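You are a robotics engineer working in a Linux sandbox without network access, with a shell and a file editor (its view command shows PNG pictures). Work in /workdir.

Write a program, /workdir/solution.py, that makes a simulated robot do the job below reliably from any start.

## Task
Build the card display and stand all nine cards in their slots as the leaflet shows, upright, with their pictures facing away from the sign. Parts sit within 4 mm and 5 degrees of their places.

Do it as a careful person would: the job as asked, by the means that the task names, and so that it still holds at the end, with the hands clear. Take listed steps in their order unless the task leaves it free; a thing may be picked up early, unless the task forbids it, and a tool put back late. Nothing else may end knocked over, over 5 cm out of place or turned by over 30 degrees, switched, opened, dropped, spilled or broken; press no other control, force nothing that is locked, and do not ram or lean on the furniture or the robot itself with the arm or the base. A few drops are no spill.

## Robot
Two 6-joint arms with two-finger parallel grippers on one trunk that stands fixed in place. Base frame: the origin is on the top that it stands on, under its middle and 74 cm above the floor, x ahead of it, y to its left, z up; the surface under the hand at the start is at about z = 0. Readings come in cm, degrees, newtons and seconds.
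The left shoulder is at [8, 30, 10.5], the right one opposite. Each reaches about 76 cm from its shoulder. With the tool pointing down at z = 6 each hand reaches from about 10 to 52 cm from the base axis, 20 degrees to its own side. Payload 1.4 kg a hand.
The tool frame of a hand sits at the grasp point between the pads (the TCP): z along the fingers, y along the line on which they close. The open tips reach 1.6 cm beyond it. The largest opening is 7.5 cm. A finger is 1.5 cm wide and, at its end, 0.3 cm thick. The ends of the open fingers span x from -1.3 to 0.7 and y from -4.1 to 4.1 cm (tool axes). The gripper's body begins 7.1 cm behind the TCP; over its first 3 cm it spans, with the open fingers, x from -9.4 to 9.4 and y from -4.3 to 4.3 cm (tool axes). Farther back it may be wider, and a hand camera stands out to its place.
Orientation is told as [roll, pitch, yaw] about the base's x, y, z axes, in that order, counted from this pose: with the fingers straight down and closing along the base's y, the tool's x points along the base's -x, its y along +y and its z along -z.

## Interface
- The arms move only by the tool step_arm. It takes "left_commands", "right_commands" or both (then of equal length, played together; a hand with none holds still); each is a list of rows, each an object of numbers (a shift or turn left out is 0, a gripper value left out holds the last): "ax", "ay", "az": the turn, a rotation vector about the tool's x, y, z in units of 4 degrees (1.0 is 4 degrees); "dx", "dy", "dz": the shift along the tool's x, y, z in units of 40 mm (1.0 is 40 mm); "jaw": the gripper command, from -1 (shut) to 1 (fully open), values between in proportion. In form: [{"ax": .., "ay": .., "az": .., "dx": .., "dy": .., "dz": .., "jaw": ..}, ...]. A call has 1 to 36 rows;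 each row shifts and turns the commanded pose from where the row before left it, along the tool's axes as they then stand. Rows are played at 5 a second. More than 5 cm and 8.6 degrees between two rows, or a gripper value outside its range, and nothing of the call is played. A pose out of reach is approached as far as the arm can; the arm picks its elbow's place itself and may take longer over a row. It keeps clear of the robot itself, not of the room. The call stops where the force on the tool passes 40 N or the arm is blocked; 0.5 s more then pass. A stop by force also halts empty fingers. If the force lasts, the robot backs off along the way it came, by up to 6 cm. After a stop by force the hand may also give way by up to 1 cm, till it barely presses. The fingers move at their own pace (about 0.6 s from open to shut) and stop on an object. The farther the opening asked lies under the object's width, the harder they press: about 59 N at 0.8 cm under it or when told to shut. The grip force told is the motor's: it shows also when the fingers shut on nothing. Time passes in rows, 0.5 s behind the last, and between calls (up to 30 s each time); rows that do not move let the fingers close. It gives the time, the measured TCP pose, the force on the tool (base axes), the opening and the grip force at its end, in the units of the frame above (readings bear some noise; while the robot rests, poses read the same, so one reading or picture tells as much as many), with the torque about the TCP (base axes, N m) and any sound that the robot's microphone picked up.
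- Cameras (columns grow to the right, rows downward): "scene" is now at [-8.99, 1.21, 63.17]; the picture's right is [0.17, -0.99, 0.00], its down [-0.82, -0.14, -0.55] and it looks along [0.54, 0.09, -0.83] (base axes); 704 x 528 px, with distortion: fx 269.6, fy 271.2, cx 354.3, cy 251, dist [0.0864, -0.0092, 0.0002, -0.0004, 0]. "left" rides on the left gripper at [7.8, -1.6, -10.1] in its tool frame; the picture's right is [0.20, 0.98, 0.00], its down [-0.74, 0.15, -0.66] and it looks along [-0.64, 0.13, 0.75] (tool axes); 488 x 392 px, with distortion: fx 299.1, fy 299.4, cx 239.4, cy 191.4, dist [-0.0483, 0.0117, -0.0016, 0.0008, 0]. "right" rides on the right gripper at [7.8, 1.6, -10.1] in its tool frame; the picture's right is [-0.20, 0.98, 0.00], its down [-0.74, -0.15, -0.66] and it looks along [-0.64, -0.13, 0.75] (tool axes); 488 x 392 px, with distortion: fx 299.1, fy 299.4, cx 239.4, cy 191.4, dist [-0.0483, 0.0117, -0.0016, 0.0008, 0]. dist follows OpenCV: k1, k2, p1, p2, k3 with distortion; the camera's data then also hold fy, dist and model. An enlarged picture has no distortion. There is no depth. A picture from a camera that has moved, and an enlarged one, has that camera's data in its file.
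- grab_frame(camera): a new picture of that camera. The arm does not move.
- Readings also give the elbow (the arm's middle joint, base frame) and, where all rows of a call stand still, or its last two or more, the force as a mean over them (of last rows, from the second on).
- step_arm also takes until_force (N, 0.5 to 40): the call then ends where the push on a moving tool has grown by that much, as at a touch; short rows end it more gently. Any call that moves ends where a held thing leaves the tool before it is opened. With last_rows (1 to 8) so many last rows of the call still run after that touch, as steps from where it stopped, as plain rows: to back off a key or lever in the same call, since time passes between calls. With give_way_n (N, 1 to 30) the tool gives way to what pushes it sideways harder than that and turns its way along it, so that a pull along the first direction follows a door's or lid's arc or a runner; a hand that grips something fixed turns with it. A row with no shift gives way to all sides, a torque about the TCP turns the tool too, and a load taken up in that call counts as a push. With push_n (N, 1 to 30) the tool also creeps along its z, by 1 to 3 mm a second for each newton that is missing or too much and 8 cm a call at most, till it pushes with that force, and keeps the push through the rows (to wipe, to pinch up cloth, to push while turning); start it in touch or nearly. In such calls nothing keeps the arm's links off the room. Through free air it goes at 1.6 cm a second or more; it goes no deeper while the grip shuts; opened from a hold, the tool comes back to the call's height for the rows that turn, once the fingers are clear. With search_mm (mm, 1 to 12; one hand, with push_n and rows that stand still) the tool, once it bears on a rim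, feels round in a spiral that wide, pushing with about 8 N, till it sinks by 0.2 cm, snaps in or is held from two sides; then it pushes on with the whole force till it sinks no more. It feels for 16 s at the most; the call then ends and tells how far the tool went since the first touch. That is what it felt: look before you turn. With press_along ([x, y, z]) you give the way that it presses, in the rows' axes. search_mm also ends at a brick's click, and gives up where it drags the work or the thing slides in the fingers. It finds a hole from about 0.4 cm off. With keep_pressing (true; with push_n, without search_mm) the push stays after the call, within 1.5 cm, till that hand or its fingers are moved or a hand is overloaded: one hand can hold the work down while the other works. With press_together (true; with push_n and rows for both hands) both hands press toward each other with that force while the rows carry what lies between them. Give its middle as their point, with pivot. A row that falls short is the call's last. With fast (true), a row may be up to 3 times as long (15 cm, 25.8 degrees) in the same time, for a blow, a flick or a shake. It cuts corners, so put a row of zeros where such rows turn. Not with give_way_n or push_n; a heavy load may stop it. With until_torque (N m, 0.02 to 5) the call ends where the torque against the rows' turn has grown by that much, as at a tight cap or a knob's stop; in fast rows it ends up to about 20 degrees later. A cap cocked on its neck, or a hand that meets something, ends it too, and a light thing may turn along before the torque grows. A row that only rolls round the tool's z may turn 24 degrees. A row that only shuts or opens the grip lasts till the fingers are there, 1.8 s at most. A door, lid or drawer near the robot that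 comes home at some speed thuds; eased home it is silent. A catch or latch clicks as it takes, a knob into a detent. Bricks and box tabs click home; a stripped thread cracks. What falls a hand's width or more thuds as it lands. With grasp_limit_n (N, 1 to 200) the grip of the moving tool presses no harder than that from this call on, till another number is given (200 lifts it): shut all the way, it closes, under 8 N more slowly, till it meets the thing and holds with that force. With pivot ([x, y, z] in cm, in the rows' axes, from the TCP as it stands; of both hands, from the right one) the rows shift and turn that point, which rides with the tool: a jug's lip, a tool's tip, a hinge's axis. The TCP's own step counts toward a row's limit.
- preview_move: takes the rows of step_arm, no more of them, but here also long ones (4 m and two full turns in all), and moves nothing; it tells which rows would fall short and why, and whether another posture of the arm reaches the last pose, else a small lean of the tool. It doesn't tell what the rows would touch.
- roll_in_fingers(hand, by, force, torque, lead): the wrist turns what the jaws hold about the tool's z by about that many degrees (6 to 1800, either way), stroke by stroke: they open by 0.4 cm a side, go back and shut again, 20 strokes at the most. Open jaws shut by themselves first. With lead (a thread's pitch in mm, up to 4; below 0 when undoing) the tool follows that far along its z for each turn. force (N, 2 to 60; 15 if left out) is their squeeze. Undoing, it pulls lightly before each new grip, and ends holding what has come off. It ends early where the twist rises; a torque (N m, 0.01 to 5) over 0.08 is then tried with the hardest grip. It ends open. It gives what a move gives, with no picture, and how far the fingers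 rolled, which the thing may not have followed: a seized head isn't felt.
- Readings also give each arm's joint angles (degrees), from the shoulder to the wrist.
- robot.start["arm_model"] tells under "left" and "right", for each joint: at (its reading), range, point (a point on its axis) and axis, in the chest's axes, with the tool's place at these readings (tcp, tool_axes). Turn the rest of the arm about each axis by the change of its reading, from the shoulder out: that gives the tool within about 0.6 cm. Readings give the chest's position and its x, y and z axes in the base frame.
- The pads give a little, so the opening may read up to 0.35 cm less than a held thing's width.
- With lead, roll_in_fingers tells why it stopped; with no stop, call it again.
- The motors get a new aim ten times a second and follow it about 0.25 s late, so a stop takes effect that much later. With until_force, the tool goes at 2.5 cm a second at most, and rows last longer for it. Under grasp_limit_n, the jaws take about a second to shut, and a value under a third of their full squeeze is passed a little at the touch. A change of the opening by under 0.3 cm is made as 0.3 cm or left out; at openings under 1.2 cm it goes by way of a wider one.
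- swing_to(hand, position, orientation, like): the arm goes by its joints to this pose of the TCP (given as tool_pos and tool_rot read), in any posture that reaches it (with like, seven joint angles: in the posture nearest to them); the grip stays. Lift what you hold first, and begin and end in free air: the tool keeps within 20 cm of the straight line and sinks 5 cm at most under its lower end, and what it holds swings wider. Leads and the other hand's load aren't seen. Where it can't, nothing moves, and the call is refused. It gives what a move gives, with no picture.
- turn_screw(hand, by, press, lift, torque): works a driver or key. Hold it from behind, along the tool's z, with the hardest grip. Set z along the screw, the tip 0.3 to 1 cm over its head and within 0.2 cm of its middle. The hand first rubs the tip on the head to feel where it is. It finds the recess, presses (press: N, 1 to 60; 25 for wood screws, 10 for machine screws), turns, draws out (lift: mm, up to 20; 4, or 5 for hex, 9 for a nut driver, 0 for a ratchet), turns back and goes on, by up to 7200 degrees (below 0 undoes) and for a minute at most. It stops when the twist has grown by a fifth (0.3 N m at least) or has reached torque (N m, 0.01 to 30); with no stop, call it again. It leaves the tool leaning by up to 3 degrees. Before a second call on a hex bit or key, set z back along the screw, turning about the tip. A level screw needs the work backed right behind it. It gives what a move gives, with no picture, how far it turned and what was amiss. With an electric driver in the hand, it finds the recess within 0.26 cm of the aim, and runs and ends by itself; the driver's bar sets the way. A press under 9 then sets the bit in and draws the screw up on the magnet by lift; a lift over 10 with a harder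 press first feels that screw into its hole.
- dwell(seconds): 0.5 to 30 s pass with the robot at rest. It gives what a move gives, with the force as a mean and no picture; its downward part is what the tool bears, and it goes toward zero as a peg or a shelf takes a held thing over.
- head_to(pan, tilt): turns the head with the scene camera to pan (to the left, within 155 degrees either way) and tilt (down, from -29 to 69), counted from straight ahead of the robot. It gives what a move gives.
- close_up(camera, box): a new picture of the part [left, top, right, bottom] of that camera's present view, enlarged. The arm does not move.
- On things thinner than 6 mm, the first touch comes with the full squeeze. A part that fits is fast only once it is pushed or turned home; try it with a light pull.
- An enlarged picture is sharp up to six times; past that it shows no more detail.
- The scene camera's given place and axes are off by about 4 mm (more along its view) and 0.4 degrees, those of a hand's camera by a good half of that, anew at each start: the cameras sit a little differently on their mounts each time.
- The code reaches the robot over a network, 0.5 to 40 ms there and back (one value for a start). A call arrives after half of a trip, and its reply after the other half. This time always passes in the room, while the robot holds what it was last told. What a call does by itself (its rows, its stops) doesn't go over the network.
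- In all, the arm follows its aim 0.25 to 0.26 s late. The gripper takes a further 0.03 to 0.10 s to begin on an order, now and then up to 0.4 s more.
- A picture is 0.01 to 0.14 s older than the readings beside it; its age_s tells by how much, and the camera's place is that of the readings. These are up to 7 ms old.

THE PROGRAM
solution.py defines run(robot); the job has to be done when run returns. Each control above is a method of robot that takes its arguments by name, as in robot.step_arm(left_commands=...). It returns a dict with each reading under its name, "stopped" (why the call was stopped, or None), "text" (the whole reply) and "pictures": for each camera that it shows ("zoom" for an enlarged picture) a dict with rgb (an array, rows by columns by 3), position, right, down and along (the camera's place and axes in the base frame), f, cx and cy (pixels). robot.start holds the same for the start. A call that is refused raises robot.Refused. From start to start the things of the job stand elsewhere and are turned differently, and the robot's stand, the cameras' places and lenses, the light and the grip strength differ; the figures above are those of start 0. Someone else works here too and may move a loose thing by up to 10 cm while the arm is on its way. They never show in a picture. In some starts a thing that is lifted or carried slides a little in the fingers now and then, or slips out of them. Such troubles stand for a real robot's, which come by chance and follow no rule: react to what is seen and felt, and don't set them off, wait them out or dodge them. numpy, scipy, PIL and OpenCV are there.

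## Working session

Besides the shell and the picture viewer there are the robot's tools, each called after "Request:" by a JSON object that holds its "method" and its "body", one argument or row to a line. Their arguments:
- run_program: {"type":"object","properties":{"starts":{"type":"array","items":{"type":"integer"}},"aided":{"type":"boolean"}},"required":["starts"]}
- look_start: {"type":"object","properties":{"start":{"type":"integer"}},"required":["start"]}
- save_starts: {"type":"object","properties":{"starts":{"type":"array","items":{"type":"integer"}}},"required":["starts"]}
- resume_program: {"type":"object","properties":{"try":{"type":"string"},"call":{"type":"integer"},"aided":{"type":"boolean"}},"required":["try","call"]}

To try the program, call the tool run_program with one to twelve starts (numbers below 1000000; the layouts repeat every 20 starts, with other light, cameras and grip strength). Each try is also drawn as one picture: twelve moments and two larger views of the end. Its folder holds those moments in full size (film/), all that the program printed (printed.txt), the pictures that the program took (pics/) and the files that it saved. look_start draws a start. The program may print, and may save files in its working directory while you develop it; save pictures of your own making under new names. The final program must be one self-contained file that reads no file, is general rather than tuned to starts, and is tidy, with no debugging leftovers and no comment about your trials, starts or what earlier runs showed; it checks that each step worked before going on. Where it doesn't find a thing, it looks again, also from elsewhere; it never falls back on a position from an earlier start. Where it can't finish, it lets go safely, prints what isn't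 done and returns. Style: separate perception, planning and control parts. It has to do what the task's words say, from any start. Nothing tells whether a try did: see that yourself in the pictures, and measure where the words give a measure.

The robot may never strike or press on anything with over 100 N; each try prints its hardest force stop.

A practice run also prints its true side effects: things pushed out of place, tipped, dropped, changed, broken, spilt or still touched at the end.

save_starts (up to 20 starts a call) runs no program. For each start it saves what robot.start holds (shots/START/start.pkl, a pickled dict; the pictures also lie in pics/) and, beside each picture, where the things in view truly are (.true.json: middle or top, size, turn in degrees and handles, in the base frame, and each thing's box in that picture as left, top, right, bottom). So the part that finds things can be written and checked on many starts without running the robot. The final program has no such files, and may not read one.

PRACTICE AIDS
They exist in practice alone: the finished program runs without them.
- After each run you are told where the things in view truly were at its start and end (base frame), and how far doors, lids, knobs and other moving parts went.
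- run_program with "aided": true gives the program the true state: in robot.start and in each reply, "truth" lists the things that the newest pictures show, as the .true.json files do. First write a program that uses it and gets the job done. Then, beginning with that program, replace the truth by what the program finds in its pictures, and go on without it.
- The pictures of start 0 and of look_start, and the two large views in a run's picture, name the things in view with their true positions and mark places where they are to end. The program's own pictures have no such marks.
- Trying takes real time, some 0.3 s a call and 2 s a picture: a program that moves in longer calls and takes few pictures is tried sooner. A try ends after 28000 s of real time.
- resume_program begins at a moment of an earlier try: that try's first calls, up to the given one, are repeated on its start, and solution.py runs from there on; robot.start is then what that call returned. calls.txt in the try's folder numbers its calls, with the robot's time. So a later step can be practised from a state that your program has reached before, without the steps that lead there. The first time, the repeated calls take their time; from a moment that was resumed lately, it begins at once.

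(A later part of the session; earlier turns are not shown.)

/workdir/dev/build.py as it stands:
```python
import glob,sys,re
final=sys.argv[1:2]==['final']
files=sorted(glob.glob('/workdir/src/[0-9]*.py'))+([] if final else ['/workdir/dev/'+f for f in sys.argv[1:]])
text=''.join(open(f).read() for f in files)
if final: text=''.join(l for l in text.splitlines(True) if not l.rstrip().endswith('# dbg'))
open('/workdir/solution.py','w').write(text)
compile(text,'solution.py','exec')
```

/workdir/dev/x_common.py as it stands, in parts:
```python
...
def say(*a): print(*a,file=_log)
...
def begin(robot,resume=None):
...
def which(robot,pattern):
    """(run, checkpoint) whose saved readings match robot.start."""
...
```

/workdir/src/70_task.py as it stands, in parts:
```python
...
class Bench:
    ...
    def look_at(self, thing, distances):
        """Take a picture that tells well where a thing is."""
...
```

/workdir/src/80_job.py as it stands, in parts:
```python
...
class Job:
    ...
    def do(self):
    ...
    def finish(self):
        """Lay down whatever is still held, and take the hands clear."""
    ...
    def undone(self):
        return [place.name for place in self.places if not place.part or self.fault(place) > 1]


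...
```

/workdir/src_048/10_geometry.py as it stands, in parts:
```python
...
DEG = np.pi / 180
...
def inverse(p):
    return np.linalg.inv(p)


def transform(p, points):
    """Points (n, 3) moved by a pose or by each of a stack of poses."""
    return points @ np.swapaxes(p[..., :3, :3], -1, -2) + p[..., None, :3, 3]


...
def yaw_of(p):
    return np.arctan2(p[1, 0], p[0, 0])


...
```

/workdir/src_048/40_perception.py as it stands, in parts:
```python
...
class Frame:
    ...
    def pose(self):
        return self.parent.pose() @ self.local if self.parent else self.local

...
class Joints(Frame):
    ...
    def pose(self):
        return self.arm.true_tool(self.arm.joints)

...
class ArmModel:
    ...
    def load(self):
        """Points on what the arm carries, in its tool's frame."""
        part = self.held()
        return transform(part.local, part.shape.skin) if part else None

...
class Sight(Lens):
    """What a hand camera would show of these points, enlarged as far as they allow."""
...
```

```bash
cd /workdir; python3 -c "
import json;t=json.load(open('shots/0/pics/000_scene.true.json'))['things']; print(t[0],t[1],t[5],t[8],t[-1],sep='\n'); print([x['name'] for x in t])"; grep -n -B2 -A6 truth dev/x_c.py | head -50
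```

```text
{'name': 'display base', 'centre': [45.8, -7.0, 2.5], 'size': [28.0, 20.0, 5.0], 'yaw': -123.0, 'tilt': 0, 'foot_top_z': [0.0, 5.0], 'box': [356, 174, 476, 268]}
{'name': 'stepped side', 'centre': [22.7, 22.2, 6.2], 'size': [0.9, 13.5, 11.4], 'yaw': 135.0, 'tilt': 0, 'foot_top_z': [0.5, 11.9], 'box': [281, 246, 311, 291]}
{'name': 'display sign', 'centre': [61.2, -25.2, 2.8], 'size': [21.0, 2.2, 4.5], 'yaw': -127.0, 'tilt': 0, 'foot_top_z': [0.5, 5.0], 'box': [444, 158, 515, 205]}
{'name': 'blue star card', 'centre': [29.3, 7.0, 5.0], 'size': [6.4, 0.2, 8.5], 'yaw': 135.0, 'tilt': 0, 'foot_top_z': [0.7, 9.2], 'box': [347, 233, 368, 262]}
{'name': 'orange gift card', 'centre': [25.5, 3.2, 5.0], 'size': [6.4, 0.2, 8.5], 'yaw': 135.0, 'tilt': 0, 'foot_top_z': [0.7, 9.2], 'box': [360, 248, 383, 277]}
['display base', 'stepped side', 'sign post', 'stepped side', 'sign post', 'display sign', 'card shelf', 'red tree card', 'blue star card', 'yellow bauble card', 'card shelf', 'green heart card', 'pink snowman card', 'purple wreath card', 'card shelf', 'orange gift card']
4-    b=begin(robot,which(robot,'041*')); j=b.job; h=j.hands; w=b.world; d=b.driver
5-    def things():
6:        t=LAST.get('truth',[]); return t.get('things',[]) if isinstance(t,dict) else t
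7-    def state(place):
8-        t=[x for x in things() if x['name'].startswith(place.name.split()[0])]
9-        if not t: return '?'
10-        aim=aim_for(place,b.base); y=transform(inverse(aim),np.array([t[0]['centre']]))[0,1]
11-        return '0' if t[0]['tilt']==0 else '%+d'%(t[0]['tilt']*np.sign(y))
12-    def states(): return ' '.join(state(p) for p in j.places[8:] if p.part)
```

```bash
cd /workdir/dev; cat > x_a.py <<'E'


def judge(b,j):
    """aided runs only: the true offsets at the end"""
    r=b.driver.robot; seen={}
    def take(reply):
        t=reply.get('truth',[]); t=t.get('things',[]) if isinstance(t,dict) else t
        for x in t: seen[(x['name'],tuple(x['centre']))]=x
    take(r.grab_frame(camera='scene'))
    for place in (j.places[-1],j.places[-2],j.places[0]):
        if place.part:
            try: b.look_at(place.part,(16,24))
            except Trouble: pass
            for arm in b.world.arms.values(): take(r.close_up(camera=arm.hand,box=Sight(arm,transform(place.part.pose(),place.part.shape.skin)).box or [0,0,100,100]))
    base=[x for x in seen.values() if x['name']=='display base'][-1]
    yaw=yaw_of(b.base.pose())
    if abs(yaw/DEG-base['yaw'])>0.8: yaw=base['yaw']*DEG
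    B=pose((*base['centre'][:2],0),yaw*Z); out=[]
    for p in j.places:
        key=p.kind.split()[0]; mid={'side':5.7,'shelf':.8,'post':10,'sign':2.25}.get(p.kind,4.25)
        c=[x for x in seen.values() if key in x['name'].split()[0 if 'card' in p.kind else -1]]
        if not c: out.append(p.name+' ?'); continue
        offs=[transform(inverse(B@p.local@pose(mid*Z)),np.array([x['centre']]))[0] for x in c]; k=int(np.argmin(np.linalg.norm(offs,axis=1)))
        dy=(c[k]['yaw']-yaw/DEG+180)%360-180; dy=0 if p.kind=='post' else (dy+90)%180-90 if p.kind=='shelf' else dy
        say('truth',p.name,offs[k],'yaw %.0f'%dy,'tilt',c[k]['tilt'])
        if np.linalg.norm(offs[k])>0.3 or abs(dy)>3 or c[k]['tilt']>3: out.append('%s %.2f/%d/%.0f'%(p.name,np.linalg.norm(offs[k]),c[k]['tilt'],dy))
    print('truth:',out)


def run(robot):
    import traceback
    aided='truth' in robot.start
    b=begin(robot,which(robot,'[0-9]*') if robot.start['clock']>0 else None); j=b.job
    try: j.do()
    except Exception: say(traceback.format_exc()); print(traceback.format_exc()[-300:])
    j.finish()
    u=j.undone(); say('cpu',time.process_time(),'undone',u); print('undone',len(u),u[:1])
    if aided:
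        try: judge(b,j)
        except Exception: print(traceback.format_exc()[-300:])
        j.finish()
E
sed -n '/^class Sight/,/^class Samples/p' ../src/40_perception.py | head -40; python3 build.py x_common.py x_a.py
```

```text
class Sight(Lens):
    """What a hand camera would show of these points, enlarged as far as they allow."""

    def __init__(self, arm, points=None):
        lens, self.camera, self.box = arm.lens, arm.camera, None
        self.focal, self.centre, self.distortion, self.size = lens.focal, lens.centre, lens.distortion, lens.size
        if points is None:
            return
        seen = transform(inverse(arm.camera.pose()), points)
        pixels = np.clip(lens.project(seen), 0, lens.size - 1)
        zoom = min((lens.size / (np.ptp(pixels, axis=0) * 1.15 + 16)).min(), MOST_ZOOM,
                   seen[:, 2].mean() / lens.focal[0] / SHARPEST)
        if zoom > 1.2:
            half = lens.size / zoom / 2
            middle = np.clip((pixels.min(0) + pixels.max(0)) / 2, half, lens.size - half)
            self.box = [int(edge) for edge in np.r_[middle - half, middle + half]]
            self.focal, self.centre = lens.focal * zoom, (lens.centre - self.box[:2]) * zoom


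class View(Lens):
    """One picture of a hand camera."""

    def __init__(self, world, arm, picture):
        super().__init__(picture)
        self.camera = arm.camera
        self.rgb = cv2.GaussianBlur(picture["rgb"].astype(np.float32), (0, 0), 0.7) * np.float32(arm.balance)
        pixels = np.stack(np.meshgrid(*(np.arange(4, size + 8, 8) for size in self.size), indexing="ij"), -1)
        rays = np.c_[(pixels.reshape(-1, 2) - self.centre) / self.focal, np.ones(pixels.size // 2)]
        self.rays, self.cells = rays, pixels.shape[:2]
        self.blocked = hidden_by_arms(world, self.camera, transform(self.camera.pose(), 40 * rays)).reshape(self.cells)

    def covered_by(self, world, things):
        camera, (poses, halves) = self.camera.pose(), world.boxes(things)
        far = transform(camera, 200 * self.rays)
        return hidden_by_boxes(camera[:3, 3], far, poses, halves + 0.3).any(1).reshape(self.cells)

    def shows(self, pixels, covered=False):
        cells = (np.clip(pixels, 0, self.size - 1) / 8).astype(int)
        return self.inside(pixels) & ~(self.blocked | covered)[cells[..., 0], cells[..., 1]]
```

```bash
cd /workdir/dev; sed -i 's/or \[0,0,100,100\]/or [100,80,380,300]/' x_a.py; python3 build.py x_common.py x_a.py
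```

```text
(no output)
```

Request:
{"method": "run_program", "body": {
  "starts": [65,66,72,61,76,77,78,79,80,82,87,88],
  "aided": true
}}

```text
start 65: the program ran to its end; ended at 2110 s after 1052 calls; force stops 0; side effects: none; picture: runs/050_start65/film.png
truly, at the start (base frame, cm): display base middle [43.1, -9.2, 2.5], turned 136.0 degrees; stepped side middle [22.6, 22.3, 6.2], turned 135.0 degrees; sign post middle [10.3, 9.4, 10.5], turned 135.0 degrees; stepped side middle [19.7, 25.1, 6.2], turned 135.0 degrees; sign post middle [10.5, 15.6, 10.5], turned 135.0 degrees; display sign middle [59.7, -22.3, 2.8], turned -138.0 degrees; card shelf middle [72.5, -36.6, 1.3], turned -138.0 degrees; red tree card middle [24.7, 15.1, 5.0], turned 135.0 degrees; blue star card middle [29.1, 7.0, 5.0], turned 135.0 degrees; yellow bauble card middle [17.1, 7.5, 5.0], turned 135.0 degrees; card shelf middle [68.1, -31.7, 1.3], turned -138.0 degrees; green heart card middle [36.7, 14.6, 5.0], turned 135.0 degrees; pink snowman card middle [28.6, 18.9, 5.0], turned 135.0 degrees; purple wreath card middle [32.9, 10.8, 5.0], turned 135.0 degrees; card shelf middle [63.7, -26.7, 1.3], turned -138.0 degrees; orange gift card middle [25.2, 3.2, 5.0], turned 135.0 degrees
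truly, at the end (base frame, cm): display base middle [40.4, -15.6, 2.5], turned 54.0 degrees; stepped side middle [48.9, -6.9, 6.3], turned 53.0 degrees; sign post middle [39.4, -4.2, 12.2], turned 39.0 degrees; stepped side middle [34.7, -26.2, 6.3], turned 53.0 degrees; sign post middle [29.3, -17.9, 12.2], turned 89.0 degrees; display sign middle [34.3, -11.0, 21.9], turned 54.0 degrees; card shelf middle [38.2, -13.9, 10.8], turned -126.0 degrees; red tree card middle [41.2, -25.0, 8.7], turned 54.0 degrees; blue star card middle [45.5, -19.1, 8.7], turned 54.0 degrees; yellow bauble card middle [49.7, -13.3, 8.7], turned 54.0 degrees; card shelf middle [41.9, -16.5, 7.8], turned -126.0 degrees; green heart card middle [37.6, -22.4, 11.7], turned 54.0 degrees; pink snowman card middle [42.0, -16.5, 11.7], turned 53.0 degrees; purple wreath card middle [46.3, -10.6, 11.7], turned 53.0 degrees; card shelf middle [45.5, -19.2, 4.8], turned -126.0 degrees; orange gift card middle [34.0, -19.7, 14.7], turned 54.0 degrees
undone 0 []
truth: ['teal card ?', 'black card ?']

start 66: the program ran to its end; ended at 2336 s after 1176 calls; force stops 0; side effects: none; picture: runs/050_start66/film.png
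truly, at the start (base frame, cm): display base middle [46.1, -7.5, 2.5], turned 125.0 degrees; stepped side middle [22.6, 22.3, 6.2], turned 135.0 degrees; sign post middle [10.3, 9.4, 10.5], turned 135.0 degrees; stepped side middle [19.7, 25.1, 6.2], turned 135.0 degrees; sign post middle [10.5, 15.6, 10.5], turned 135.0 degrees; display sign middle [62.5, -23.4, 2.8], turned -142.0 degrees; card shelf middle [74.4, -38.5, 1.3], turned -142.0 degrees; red tree card middle [24.7, 15.1, 5.0], turned 135.0 degrees; blue star card middle [29.1, 7.0, 5.0], turned 135.0 degrees; yellow bauble card middle [17.1, 7.5, 5.0], turned 135.0 degrees; card shelf middle [70.3, -33.3, 1.3], turned -142.0 degrees; green heart card middle [36.7, 14.6, 5.0], turned 135.0 degrees; pink snowman card middle [28.6, 18.9, 5.0], turned 135.0 degrees; purple wreath card middle [32.9, 10.8, 5.0], turned 135.0 degrees; card shelf middle [66.2, -28.1, 1.3], turned -142.0 degrees; orange gift card middle [25.2, 3.2, 5.0], turned 135.0 degrees
truly, at the end (base frame, cm): display base middle [40.7, -16.0, 2.5], turned 53.0 degrees; stepped side middle [34.9, -26.6, 6.3], turned 53.0 degrees; sign post middle [39.8, -4.6, 12.2], turned 38.0 degrees; stepped side middle [49.2, -7.4, 6.3], turned 53.0 degrees; sign post middle [29.5, -18.2, 12.2], turned 84.0 degrees; display sign middle [34.6, -11.4, 21.9], turned 53.0 degrees; card shelf middle [38.4, -14.2, 10.8], turned -127.0 degrees; red tree card middle [41.3, -25.5, 8.7], turned 53.0 degrees; blue star card middle [45.7, -19.7, 8.7], turned 53.0 degrees; yellow bauble card middle [49.9, -13.9, 8.7], turned 53.0 degrees; card shelf middle [42.0, -17.0, 7.8], turned -127.0 degrees; green heart card middle [37.7, -23.1, 11.7], turned 53.0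 degrees; pink snowman card middle [42.1, -17.2, 11.7], turned 53.0 degrees; purple wreath card middle [46.4, -11.1, 11.7], turned 53.0 degrees; card shelf middle [45.6, -19.7, 4.8], turned -127.0 degrees; orange gift card middle [34.1, -20.1, 14.7], turned 54.0 degrees
undone 0 []
truth: ['teal card ?', 'black card ?']

start 72: the program ran to its end; ended at 2171 s after 1101 calls; force stops 0; side effects: none; picture: runs/050_start72/film.png
truly, at the start (base frame, cm): display base middle [46.7, -8.4, 2.5], turned 138.0 degrees; stepped side middle [23.1, 22.0, 6.2], turned 137.0 degrees; sign post middle [11.2, 8.7, 10.5], turned 137.0 degrees; stepped side middle [20.1, 24.8, 6.2], turned 137.0 degrees; sign post middle [11.3, 15.0, 10.5], turned 137.0 degrees; display sign middle [62.1, -22.9, 2.8], turned -136.0 degrees; card shelf middle [75.5, -36.7, 1.3], turned -136.0 degrees; red tree card middle [25.5, 15.0, 5.0], turned 137.0 degrees; blue star card middle [30.1, 7.0, 5.0], turned 137.0 degrees; yellow bauble card middle [18.1, 7.1, 5.0], turned 137.0 degrees; card shelf middle [70.9, -32.0, 1.3], turned -136.0 degrees; green heart card middle [37.5, 14.9, 5.0], turned 137.0 degrees; pink snowman card middle [29.2, 18.9, 5.0], turned 137.0 degrees; purple wreath card middle [33.8, 10.9, 5.0], turned 137.0 degrees; card shelf middle [66.3, -27.2, 1.3], turned -136.0 degrees; orange gift card middle [26.4, 3.0, 5.0], turned 137.0 degrees
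truly, at the end (base frame, cm): display base middle [39.9, -13.4, 2.5], turned 55.0 degrees; stepped side middle [48.3, -4.6, 6.3], turned 55.0 degrees; sign post middle [38.7, -2.1, 12.2], turned 39.0 degrees; stepped side middle [34.4, -24.2, 6.3], turned 55.0 degrees; sign post middle [28.8, -15.9, 12.2], turned 24.0 degrees; display sign middle [33.7, -9.0, 21.9], turned 54.0 degrees; card shelf middle [37.7, -11.8, 10.8], turned -125.0 degrees; red tree card middle [40.9, -22.9, 8.7], turned 54.0 degrees; blue star card middle [45.1, -16.9, 8.7], turned 54.0 degrees; yellow bauble card middle [49.3, -11.1, 8.7], turned 54.0 degrees; card shelf middle [41.3, -14.4, 7.8], turned -125.0 degrees; green heart card middle [37.2, -20.2, 11.7], turned 55.0 degrees; pink snowman card middle [41.4, -14.3, 11.7], turned 55.0 degrees; purple wreath card middle [45.6, -8.3, 11.7], turned 54.0 degrees; card shelf middle [45.1, -17.0, 4.8], turned -126.0 degrees; orange gift card middle [33.4, -17.9, 14.7], turned 55.0 degrees
undone 0 []
truth: ['teal card ?', 'black card ?']

start 61: the program ran to its end; ended at 2182 s after 1143 calls; force stops 0; side effects: none; picture: runs/050_start61/film.png
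truly, at the start (base frame, cm): display base middle [43.4, -8.4, 2.5], turned 133.0 degrees; stepped side middle [22.6, 22.3, 6.2], turned 135.0 degrees; sign post middle [10.3, 9.4, 10.5], turned 135.0 degrees; stepped side middle [19.7, 25.1, 6.2], turned 135.0 degrees; sign post middle [10.5, 15.6, 10.5], turned 135.0 degrees; display sign middle [61.3, -20.8, 2.8], turned -138.0 degrees; card shelf middle [74.3, -35.0, 1.3], turned -138.0 degrees; red tree card middle [24.7, 15.1, 5.0], turned 135.0 degrees; blue star card middle [29.1, 7.0, 5.0], turned 135.0 degrees; yellow bauble card middle [17.1, 7.5, 5.0], turned 135.0 degrees; card shelf middle [69.8, -30.1, 1.3], turned -138.0 degrees; green heart card middle [36.7, 14.6, 5.0], turned 135.0 degrees; pink snowman card middle [28.6, 18.9, 5.0], turned 135.0 degrees; purple wreath card middle [32.9, 10.8, 5.0], turned 135.0 degrees; card shelf middle [65.4, -25.2, 1.3], turned -138.0 degrees; orange gift card middle [25.2, 3.2, 5.0], turned 135.0 degrees
truly, at the end (base frame, cm): display base middle [39.8, -14.3, 2.5], turned 54.0 degrees; stepped side middle [48.3, -5.6, 6.3], turned 54.0 degrees; sign post middle [38.6, -3.0, 12.2], turned 37.0 degrees; stepped side middle [34.3, -25.1, 6.3], turned 54.0 degrees; sign post middle [28.7, -16.8, 12.2], turned 83.0 degrees; display sign middle [33.6, -9.9, 21.9], turned 54.0 degrees; card shelf middle [37.7, -12.7, 10.8], turned -126.0 degrees; red tree card middle [40.7, -23.9, 8.7], turned 54.0 degrees; blue star card middle [44.9, -18.1, 8.7], turned 54.0 degrees; yellow bauble card middle [49.1, -12.0, 8.7], turned 54.0 degrees; card shelf middle [41.3, -15.3, 7.8], turned -126.0 degrees; green heart card middle [37.1, -21.3, 11.7], turned 54.0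 degrees; pink snowman card middle [41.4, -15.3, 11.7], turned 54.0 degrees; purple wreath card middle [45.6, -9.3, 11.7], turned 55.0 degrees; card shelf middle [44.9, -18.0, 4.8], turned -126.0 degrees; orange gift card middle [33.5, -18.6, 14.7], turned 54.0 degrees
undone 0 []
truth: ['teal card ?', 'black card ?']

start 76: the program ran to its end; ended at 2254 s after 1166 calls; force stops 0; side effects: none; picture: runs/050_start76/film.png
truly, at the start (base frame, cm): display base middle [41.9, -10.9, 2.5], turned 132.0 degrees; stepped side middle [22.6, 22.3, 6.2], turned 135.0 degrees; sign post middle [10.3, 9.4, 10.5], turned 135.0 degrees; stepped side middle [19.7, 25.1, 6.2], turned 135.0 degrees; sign post middle [10.5, 15.6, 10.5], turned 135.0 degrees; display sign middle [59.7, -22.9, 2.8], turned -133.0 degrees; card shelf middle [73.7, -36.0, 1.3], turned -133.0 degrees; red tree card middle [24.7, 15.1, 5.0], turned 135.0 degrees; blue star card middle [29.1, 7.0, 5.0], turned 135.0 degrees; yellow bauble card middle [17.1, 7.5, 5.0], turned 135.0 degrees; card shelf middle [68.8, -31.5, 1.3], turned -133.0 degrees; green heart card middle [36.7, 14.6, 5.0], turned 135.0 degrees; pink snowman card middle [28.6, 18.9, 5.0], turned 135.0 degrees; purple wreath card middle [32.9, 10.8, 5.0], turned 135.0 degrees; card shelf middle [64.0, -27.0, 1.3], turned -133.0 degrees; orange gift card middle [25.2, 3.2, 5.0], turned 135.0 degrees
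truly, at the end (base frame, cm): display base middle [40.0, -12.9, 2.5], turned 59.0 degrees; stepped side middle [47.8, -3.5, 6.3], turned 59.0 degrees; sign post middle [37.9, -1.7, 12.2], turned 47.0 degrees; stepped side middle [35.3, -24.1, 6.3], turned 59.0 degrees; sign post middle [29.1, -16.3, 12.2], turned 0.0 degrees; display sign middle [33.5, -8.9, 21.9], turned 59.0 degrees; card shelf middle [37.7, -11.4, 10.8], turned -121.0 degrees; red tree card middle [41.7, -22.5, 8.7], turned 59.0 degrees; blue star card middle [45.4, -16.0, 8.7], turned 59.0 degrees; yellow bauble card middle [49.2, -9.9, 8.7], turned 59.0 degrees; card shelf middle [41.6, -13.7, 7.8], turned -121.0 degrees; green heart card middle [37.8, -19.9, 11.7], turned 59.0 degrees; pink snowman card middle [41.6, -13.7, 11.7], turned 58.0 degrees; purple wreath card middle [45.3, -7.3, 11.7], turned 59.0 degrees; card shelf middle [45.4, -16.1, 4.8], turned -121.0 degrees; orange gift card middle [34.1, -17.6, 14.7], turned 59.0 degrees
undone 0 []
truth: ['teal card ?', 'black card ?']

start 77: the program ran to its end; ended at 2036 s after 1041 calls; force stops 0; side effects: none; picture: runs/050_start77/film.png
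truly, at the start (base frame, cm): display base middle [43.8, -11.6, 2.5], turned 134.0 degrees; stepped side middle [24.0, 21.7, 6.2], turned 132.0 degrees; sign post middle [11.1, 9.4, 10.5], turned 132.0 degrees; stepped side middle [21.3, 24.7, 6.2], turned 132.0 degrees; sign post middle [11.7, 15.6, 10.5], turned 132.0 degrees; display sign middle [59.5, -23.4, 2.8], turned -135.0 degrees; card shelf middle [73.1, -36.9, 1.3], turned -135.0 degrees; red tree card middle [25.8, 14.5, 5.0], turned 132.0 degrees; blue star card middle [29.8, 6.1, 5.0], turned 132.0 degrees; yellow bauble card middle [17.8, 7.2, 5.0], turned 132.0 degrees; card shelf middle [68.4, -32.3, 1.3], turned -135.0 degrees; green heart card middle [37.8, 13.4, 5.0], turned 132.0 degrees; pink snowman card middle [29.8, 18.1, 5.0], turned 132.0 degrees; purple wreath card middle [33.8, 9.8, 5.0], turned 132.0 degrees; card shelf middle [63.7, -27.6, 1.3], turned -135.0 degrees; orange gift card middle [25.8, 2.5, 5.0], turned 132.0 degrees
truly, at the end (base frame, cm): display base middle [40.2, -15.0, 2.5], turned 56.0 degrees; stepped side middle [34.9, -25.9, 6.3], turned 56.0 degrees; sign post middle [38.6, -3.7, 12.2], turned 42.0 degrees; stepped side middle [48.3, -6.0, 6.3], turned 56.0 degrees; sign post middle [29.1, -17.9, 12.2], turned -3.0 degrees; display sign middle [33.8, -10.8, 21.9], turned 56.0 degrees; card shelf middle [37.9, -13.5, 10.8], turned -124.0 degrees; red tree card middle [41.3, -24.5, 8.7], turned 56.0 degrees; blue star card middle [45.3, -18.4, 8.7], turned 56.0 degrees; yellow bauble card middle [49.4, -12.3, 8.7], turned 56.0 degrees; card shelf middle [41.6, -15.9, 7.8], turned -124.0 degrees; green heart card middle [37.5, -21.9, 11.7], turned 56.0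 degrees; pink snowman card middle [41.4, -15.7, 11.7], turned 56.0 degrees; purple wreath card middle [45.6, -9.7, 11.7], turned 56.0 degrees; card shelf middle [45.3, -18.4, 4.8], turned -124.0 degrees; orange gift card middle [33.9, -19.5, 14.7], turned 56.0 degrees
undone 0 []
truth: ['pink card 0.35/3/-0', 'teal card ?', 'black card ?']

start 78: the program ran to its end; ended at 2139 s after 1078 calls; force stops 0; side effects: none; picture: runs/050_start78/film.png
truly, at the start (base frame, cm): display base middle [43.1, -11.7, 2.5], turned 133.0 degrees; stepped side middle [22.6, 22.3, 6.2], turned 135.0 degrees; stepped side middle [19.7, 25.1, 6.2], turned 135.0 degrees; sign post middle [10.5, 15.6, 10.5], turned 135.0 degrees; display sign middle [60.9, -24.8, 2.8], turned -134.0 degrees; card shelf middle [74.6, -38.3, 1.3], turned -134.0 degrees; red tree card middle [24.7, 15.1, 5.0], turned 135.0 degrees; blue star card middle [29.1, 7.0, 5.0], turned 135.0 degrees; yellow bauble card middle [17.1, 7.5, 5.0], turned 135.0 degrees; card shelf middle [69.9, -33.7, 1.3], turned -134.0 degrees; green heart card middle [36.7, 14.6, 5.0], turned 135.0 degrees; pink snowman card middle [28.6, 18.9, 5.0], turned 135.0 degrees; purple wreath card middle [32.9, 10.8, 5.0], turned 135.0 degrees; card shelf middle [65.2, -29.1, 1.3], turned -134.0 degrees; orange gift card middle [25.2, 3.2, 5.0], turned 135.0 degrees; teal snowflake card middle [20.9, 11.3, 5.0], turned 135.0 degrees
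truly, at the end (base frame, cm): display base middle [40.7, -16.0, 2.5], turned 53.0 degrees; stepped side middle [34.8, -26.5, 6.3], turned 53.0 degrees; sign post middle [39.8, -4.6, 12.2], turned 37.0 degrees; stepped side middle [49.4, -7.5, 6.3], turned 53.0 degrees; sign post middle [29.6, -18.1, 12.2], turned 81.0 degrees; display sign middle [34.7, -11.3, 21.9], turned 53.0 degrees; card shelf middle [38.6, -14.2, 10.8], turned -127.0 degrees; red tree card middle [41.3, -25.5, 8.7], turned 53.0 degrees; blue star card middle [45.6, -19.7, 8.7], turned 53.0 degrees; yellow bauble card middle [50.0, -14.0, 8.7], turned 53.0 degrees; card shelf middle [42.2, -17.0, 7.8], turned -127.0 degrees; green heart card middle [37.8, -22.7, 11.7], turned 53.0 degrees; pink snowman card middle [42.2, -16.9, 11.7], turned 53.0 degrees; purple wreath card middle [46.6, -11.2, 11.7], turned 53.0 degrees; card shelf middle [45.7, -19.7, 4.8], turned -127.0 degrees; orange gift card middle [34.2, -20.2, 14.7], turned 53.0 degrees
undone 0 []
truth: ['teal card ?', 'black card ?']

start 79: the program ran to its end; ended at 2145 s after 1123 calls; force stops 0; side effects: none; picture: runs/050_start79/film.png
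truly, at the start (base frame, cm): display base middle [46.3, -8.0, 2.5], turned 140.0 degrees; stepped side middle [22.6, 22.3, 6.2], turned 135.0 degrees; sign post middle [10.3, 9.4, 10.5], turned 135.0 degrees; stepped side middle [19.7, 25.1, 6.2], turned 135.0 degrees; sign post middle [10.5, 15.6, 10.5], turned 135.0 degrees; display sign middle [59.8, -23.7, 2.8], turned -135.0 degrees; card shelf middle [73.3, -37.3, 1.3], turned -135.0 degrees; red tree card middle [24.7, 15.1, 5.0], turned 135.0 degrees; blue star card middle [29.1, 7.0, 5.0], turned 135.0 degrees; yellow bauble card middle [17.1, 7.5, 5.0], turned 135.0 degrees; card shelf middle [68.7, -32.6, 1.3], turned -135.0 degrees; green heart card middle [36.7, 14.6, 5.0], turned 135.0 degrees; pink snowman card middle [28.6, 18.9, 5.0], turned 135.0 degrees; purple wreath card middle [32.9, 10.8, 5.0], turned 135.0 degrees; card shelf middle [64.0, -27.9, 1.3], turned -135.0 degrees; orange gift card middle [25.2, 3.2, 5.0], turned 135.0 degrees
truly, at the end (base frame, cm): display base middle [40.3, -14.0, 2.5], turned 56.0 degrees; stepped side middle [48.5, -5.0, 6.3], turned 56.0 degrees; sign post middle [38.8, -2.7, 12.2], turned 42.0 degrees; stepped side middle [35.1, -24.9, 6.3], turned 56.0 degrees; sign post middle [29.3, -16.8, 12.2], turned -3.0 degrees; display sign middle [34.0, -9.8, 21.9], turned 56.0 degrees; card shelf middle [38.2, -12.5, 10.8], turned -124.0 degrees; red tree card middle [41.6, -23.5, 8.7], turned 56.0 degrees; blue star card middle [45.6, -17.5, 8.7], turned 57.0 degrees; yellow bauble card middle [49.8, -11.4, 8.7], turned 56.0 degrees; card shelf middle [41.9, -15.0, 7.8], turned -124.0 degrees; green heart card middle [37.9, -20.9, 11.7], turned 56.0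 degrees; pink snowman card middle [42.0, -14.9, 11.7], turned 56.0 degrees; purple wreath card middle [46.1, -8.8, 11.7], turned 56.0 degrees; card shelf middle [45.6, -17.5, 4.8], turned -124.0 degrees; orange gift card middle [34.1, -18.6, 14.7], turned 56.0 degrees
undone 0 []
truth: ['purple card 0.31/0/0', 'teal card ?', 'black card ?']

start 80: the program ran to its end; ended at 2225 s after 1204 calls; force stops 0; side effects: none; picture: runs/050_start80/film.png
truly, at the start (base frame, cm): display base middle [45.8, -7.0, 2.5], turned -123.0 degrees; stepped side middle [22.7, 22.2, 6.2], turned 135.0 degrees; sign post middle [10.5, 9.3, 10.5], turned 135.0 degrees; stepped side middle [19.9, 25.1, 6.2], turned 135.0 degrees; sign post middle [10.7, 15.6, 10.5], turned 135.0 degrees; display sign middle [61.2, -25.2, 2.8], turned -127.0 degrees; card shelf middle [76.5, -36.7, 1.3], turned -127.0 degrees; red tree card middle [24.9, 15.1, 5.0], turned 135.0 degrees; blue star card middle [29.3, 7.0, 5.0], turned 135.0 degrees; yellow bauble card middle [17.3, 7.4, 5.0], turned 135.0 degrees; card shelf middle [71.3, -32.8, 1.3], turned -127.0 degrees; green heart card middle [36.9, 14.7, 5.0], turned 135.0 degrees; pink snowman card middle [28.8, 18.9, 5.0], turned 135.0 degrees; purple wreath card middle [33.1, 10.8, 5.0], turned 135.0 degrees; card shelf middle [66.0, -28.8, 1.3], turned -127.0 degrees; orange gift card middle [25.5, 3.2, 5.0], turned 135.0 degrees
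truly, at the end (base frame, cm): display base middle [41.3, -15.8, 2.5], turned 51.0 degrees; stepped side middle [50.3, -7.6, 6.3], turned 51.0 degrees; sign post middle [40.8, -4.4, 12.2], turned 97.0 degrees; stepped side middle [35.1, -26.2, 6.3], turned 51.0 degrees; sign post middle [30.1, -17.6, 12.2], turned 23.0 degrees; display sign middle [35.4, -11.0, 21.9], turned 51.0 degrees; card shelf middle [39.2, -14.0, 10.8], turned -129.0 degrees; red tree card middle [41.7, -25.4, 8.7], turned 51.0 degrees; blue star card middle [46.3, -19.7, 8.7], turned 51.0 degrees; yellow bauble card middle [50.8, -14.0, 8.7], turned 52.0 degrees; card shelf middle [42.7, -16.8, 7.8], turned -129.0 degrees; green heart card middle [38.3, -22.7, 11.7], turned 52.0 degrees; pink snowman card middle [42.8, -16.7, 11.7], turned 52.0 degrees; purple wreath card middle [47.2, -10.9, 11.6], turned 51.0 degrees; card shelf middle [46.2, -19.7, 4.8], turned -129.0 degrees; orange gift card middle [34.6, -19.7, 14.7], turned 51.0 degrees
undone 0 []
truth: ['purple card 0.31/4/-0', 'black card ?']

start 82: the program ran to its end; ended at 2331 s after 1183 calls; force stops 0; side effects: none; picture: runs/050_start82/film.png
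truly, at the start (base frame, cm): display base middle [42.0, -10.4, 2.5], turned 139.0 degrees; stepped side middle [22.6, 22.3, 6.2], turned 135.0 degrees; sign post middle [10.3, 9.4, 10.5], turned 135.0 degrees; stepped side middle [19.7, 25.1, 6.2], turned 135.0 degrees; sign post middle [10.5, 15.6, 10.5], turned 135.0 degrees; display sign middle [61.3, -21.2, 2.8], turned -140.0 degrees; card shelf middle [73.7, -35.9, 1.3], turned -140.0 degrees; red tree card middle [24.7, 15.1, 5.0], turned 135.0 degrees; blue star card middle [29.1, 7.0, 5.0], turned 135.0 degrees; yellow bauble card middle [17.1, 7.5, 5.0], turned 135.0 degrees; card shelf middle [69.4, -30.8, 1.3], turned -140.0 degrees; green heart card middle [36.7, 14.6, 5.0], turned 135.0 degrees; pink snowman card middle [28.6, 18.9, 5.0], turned 135.0 degrees; purple wreath card middle [32.9, 10.8, 5.0], turned 135.0 degrees; card shelf middle [65.2, -25.8, 1.3], turned -140.0 degrees; orange gift card middle [25.2, 3.2, 5.0], turned 135.0 degrees
truly, at the end (base frame, cm): display base middle [40.3, -15.5, 2.5], turned 53.0 degrees; stepped side middle [48.8, -6.9, 6.3], turned 53.0 degrees; sign post middle [39.2, -4.2, 12.2], turned 33.0 degrees; stepped side middle [34.5, -26.2, 6.3], turned 53.0 degrees; sign post middle [29.1, -17.8, 12.2], turned 83.0 degrees; display sign middle [34.1, -10.9, 21.9], turned 53.0 degrees; card shelf middle [38.0, -13.8, 10.8], turned -127.0 degrees; red tree card middle [41.0, -24.9, 8.7], turned 53.0 degrees; blue star card middle [45.3, -19.1, 8.7], turned 53.0 degrees; yellow bauble card middle [49.6, -13.3, 8.7], turned 53.0 degrees; card shelf middle [41.6, -16.4, 7.8], turned -127.0 degrees; green heart card middle [37.3, -22.4, 11.7], turned 53.0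 degrees; pink snowman card middle [41.7, -16.4, 11.7], turned 53.0 degrees; purple wreath card middle [45.9, -10.6, 11.7], turned 54.0 degrees; card shelf middle [45.2, -19.1, 4.8], turned -127.0 degrees; orange gift card middle [33.7, -19.6, 14.7], turned 53.0 degrees
undone 0 []
truth: ['teal card ?', 'black card ?']

start 87: the program ran to its end; ended at 2318 s after 1239 calls; force stops 0; side effects: none; picture: runs/050_start87/film.png
truly, at the start (base frame, cm): display base middle [45.6, -6.1, 2.5], turned 59.0 degrees; stepped side middle [22.6, 22.3, 6.2], turned 135.0 degrees; sign post middle [10.3, 9.4, 10.5], turned 135.0 degrees; stepped side middle [19.7, 25.1, 6.2], turned 135.0 degrees; sign post middle [10.5, 15.6, 10.5], turned 135.0 degrees; display sign middle [61.1, -24.7, 2.8], turned -136.0 degrees; card shelf middle [74.5, -38.5, 1.3], turned -136.0 degrees; red tree card middle [24.7, 15.1, 5.0], turned 135.0 degrees; blue star card middle [29.1, 7.0, 5.0], turned 135.0 degrees; yellow bauble card middle [17.1, 7.5, 5.0], turned 135.0 degrees; card shelf middle [69.9, -33.7, 1.3], turned -136.0 degrees; green heart card middle [36.7, 14.6, 5.0], turned 135.0 degrees; pink snowman card middle [28.6, 18.9, 5.0], turned 135.0 degrees; purple wreath card middle [32.9, 10.8, 5.0], turned 135.0 degrees; card shelf middle [65.3, -29.0, 1.3], turned -136.0 degrees; orange gift card middle [25.2, 3.2, 5.0], turned 135.0 degrees
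truly, at the end (base frame, cm): display base middle [40.7, -11.7, 2.5], turned 58.0 degrees; stepped side middle [48.5, -2.4, 6.3], turned 58.0 degrees; sign post middle [38.7, -0.5, 12.2], turned 57.0 degrees; stepped side middle [35.9, -22.8, 6.3], turned 58.0 degrees; sign post middle [29.8, -15.0, 12.2], turned -3.0 degrees; display sign middle [34.2, -7.7, 21.9], turned 58.0 degrees; card shelf middle [38.4, -10.3, 10.8], turned -122.0 degrees; red tree card middle [42.2, -21.4, 8.7], turned 58.0 degrees; blue star card middle [46.0, -15.0, 8.7], turned 58.0 degrees; yellow bauble card middle [49.8, -8.8, 8.7], turned 58.0 degrees; card shelf middle [42.2, -12.6, 7.8], turned -122.0 degrees; green heart card middle [38.5, -18.7, 11.7], turned 58.0 degrees; pink snowman card middle [42.3, -12.6, 11.7], turned 58.0 degrees; purple wreath card middle [46.2, -6.4, 11.7], turned 58.0 degrees; card shelf middle [46.0, -15.0, 4.8], turned -122.0 degrees; orange gift card middle [34.6, -16.6, 14.7], turned 58.0 degrees
undone 0 []
truth: ['teal card ?', 'black card ?']

start 88: the program ran to its end; ended at 2295 s after 1170 calls; force stops 0; side effects: none; picture: runs/050_start88/film.png
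truly, at the start (base frame, cm): display base middle [43.1, -10.7, 2.5], turned 129.0 degrees; stepped side middle [22.6, 22.3, 6.2], turned 135.0 degrees; sign post middle [10.3, 9.4, 10.5], turned 135.0 degrees; stepped side middle [19.7, 25.1, 6.2], turned 135.0 degrees; sign post middle [10.5, 15.6, 10.5], turned 135.0 degrees; display sign middle [58.7, -24.0, 2.8], turned -135.0 degrees; card shelf middle [72.3, -37.5, 1.3], turned -135.0 degrees; red tree card middle [24.7, 15.1, 5.0], turned 135.0 degrees; blue star card middle [29.1, 7.0, 5.0], turned 135.0 degrees; yellow bauble card middle [17.1, 7.5, 5.0], turned 135.0 degrees; card shelf middle [67.7, -32.9, 1.3], turned -135.0 degrees; green heart card middle [36.7, 14.6, 5.0], turned 135.0 degrees; pink snowman card middle [28.6, 18.9, 5.0], turned 135.0 degrees; purple wreath card middle [32.9, 10.8, 5.0], turned 135.0 degrees; card shelf middle [63.0, -28.2, 1.3], turned -135.0 degrees; orange gift card middle [25.2, 3.2, 5.0], turned 135.0 degrees
truly, at the end (base frame, cm): display base middle [40.2, -11.4, 2.5], turned 61.0 degrees; stepped side middle [47.6, -1.8, 6.3], turned 61.0 degrees; sign post middle [37.7, -0.3, 12.2], turned 56.0 degrees; stepped side middle [35.8, -22.7, 6.3], turned 61.0 degrees; sign post middle [29.4, -15.1, 12.2], turned -1.0 degrees; display sign middle [33.5, -7.7, 21.9], turned 61.0 degrees; card shelf middle [37.8, -10.1, 10.8], turned -119.0 degrees; red tree card middle [42.1, -20.9, 8.7], turned 61.0 degrees; blue star card middle [45.6, -14.4, 8.7], turned 61.0 degrees; yellow bauble card middle [49.1, -8.0, 8.7], turned 62.0 degrees; card shelf middle [41.7, -12.2, 7.8], turned -119.0 degrees; green heart card middle [38.0, -18.4, 11.7], turned 61.0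 degrees; pink snowman card middle [41.8, -12.1, 11.7], turned 61.0 degrees; purple wreath card middle [45.4, -5.8, 11.7], turned 61.0 degrees; card shelf middle [45.6, -14.4, 4.8], turned -119.0 degrees; orange gift card middle [34.1, -16.5, 14.7], turned 61.0 degrees
undone 0 []
truth: ['teal card ?', 'black card ?']
```

```bash
cd /workdir; grep -E "TROUBLE|!!|found|reseat|doubtful" runs/050_start*/log.txt | cut -c1-200 | head -80
```

```text
runs/050_start61/log.txt:!! not at rest 0.24852828428058213 0.929776384828793
runs/050_start61/log.txt:doubtful shelf 0.0
runs/050_start65/log.txt:doubtful shelf 0.385991104168467
runs/050_start65/log.txt:doubtful shelf 0.0
runs/050_start65/log.txt:doubtful sign 0.0
runs/050_start65/log.txt:!! stopped [ -5.26  45.5   65.37  37.4   60.34 -38.72] []
runs/050_start65/log.txt:TROUBLE Stopped the right arm was stopped: stopped in row 6 (right hand): the held thing left the tool; the commanded pose is now the measured one
runs/050_start65/log.txt:found shelf [ 63.89 -26.93   0.34] [0.   0.01 1.  ] 0.0 was [ 64.21 -26.94   2.65] 0.8284261626105348
runs/050_start66/log.txt:!! stopped [ -5.73  50.66  56.39  39.23  62.21 -35.78] []
runs/050_start66/log.txt:TROUBLE Stopped the right arm was stopped: stopped in row 6 (right hand): the held thing left the tool; the commanded pose is now the measured one
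runs/050_start66/log.txt:found shelf [ 66.42 -28.46   0.35] [0.   0.01 1.  ] 0.0 was [ 66.58 -28.17   2.93] 0.9095344230638328
runs/050_start72/log.txt:doubtful shelf 0.0
runs/050_start72/log.txt:!! stopped [ 41.97 -25.9   48.54  73.12  21.42 -84.32] ["right hand out of reach, approached as far as the arm can: row 28 (row 28: the arm can't take that pose from this post
runs/050_start72/log.txt:TROUBLE Stopped the right arm was stopped: a row was out of reach
runs/050_start76/log.txt:TROUBLE Trouble things do not stay where they are
runs/050_start76/log.txt:doubtful shelf 0.0
runs/050_start77/log.txt:doubtful sign 0.0
runs/050_start79/log.txt:doubtful shelf 0.0
runs/050_start79/log.txt:!! stopped [ -4.74  43.8   66.51  27.07  80.76 -10.46] []
runs/050_start79/log.txt:TROUBLE Stopped the right arm was stopped: stopped in row 10 (right hand): the held thing left the tool; the commanded pose is now the measured one
runs/050_start79/log.txt:found shelf [ 70.69 -31.93   0.31] [-0.   -0.02  1.  ] 0.0 was [ 71.38 -31.91   4.48] 0.9940476190476191
runs/050_start80/log.txt:doubtful shelf 0.0
runs/050_start80/log.txt:TROUBLE Trouble the right arm cannot reach
runs/050_start82/log.txt:doubtful shelf 0.0
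runs/050_start82/log.txt:reseat sign ('right', array([0. , 0. , 2.2]), array([ 0.74,  0.  , -0.67]))
runs/050_start87/log.txt:doubtful shelf 0.0
runs/050_start87/log.txt:doubtful shelf 0.0
runs/050_start88/log.txt:doubtful shelf 0.0
runs/050_start88/log.txt:TROUBLE Astray the blue card is not where it should be
```

```bash
cd /workdir; wc dev/src/* src/* 2>/dev/null; ls dev | head -100
```

```text
    22    135    857 src/00_head.py
    70    244   2031 src/10_geometry.py
   308   2240  16728 src/20_kit.py
   133    856   6949 src/30_kinematics.py
   773   4912  40907 src/40_perception.py
   550   3420  30762 src/50_planning.py
   160   1177   9424 src/55_sliding.py
   207   1231  11065 src/60_control.py
   287   1693  16023 src/70_task.py
   376   2057  20284 src/75_hands.py
   213   1031  10019 src/80_job.py
  3099  18996 165049 total
build.py
chain.py
dims.py
dims2.py
e1.py
e2.py
e3.py
e4.py
e5.py
e6.py
e7.py
e8.py
ed.py
fr.py
kin.py
lay.py
lg.sh
pl.py
pl2.py
plot.py
r7.pkl
rect.py
sheet.py
show.py
t1.py
t10.py
t11.py
t12.py
t13.py
t14.py
t15.py
t16.py
t17.py
t18.py
t19.py
t2.py
t20.py
t21.py
t22.py
t23.py
t24.py
t25.py
t3.py
t4.py
t5.py
t6.py
t7.py
t70.py
t71.py
t72.py
t73.py
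t74.py
t75.py
t76.py
t77.py
t78.py
t79.py
t8.py
t80.py
t81.py
t82.py
t83.py
t84.py
t85.py
t86.py
t87.py
t88.py
t89.py
t9.py
t90.py
t91.py
t92.py
t93.py
t94.py
t95.py
t96.py
tools.py
vis0.py
x_a.py
x_b.py
x_c.py
x_common.py
x_drag.py
x_leaf.py
x_meas.py
x_meas2.py
x_push.py
x_reach.py
x_servo.py
x_servo2.py
x_servo3.py
x_survey.py
```

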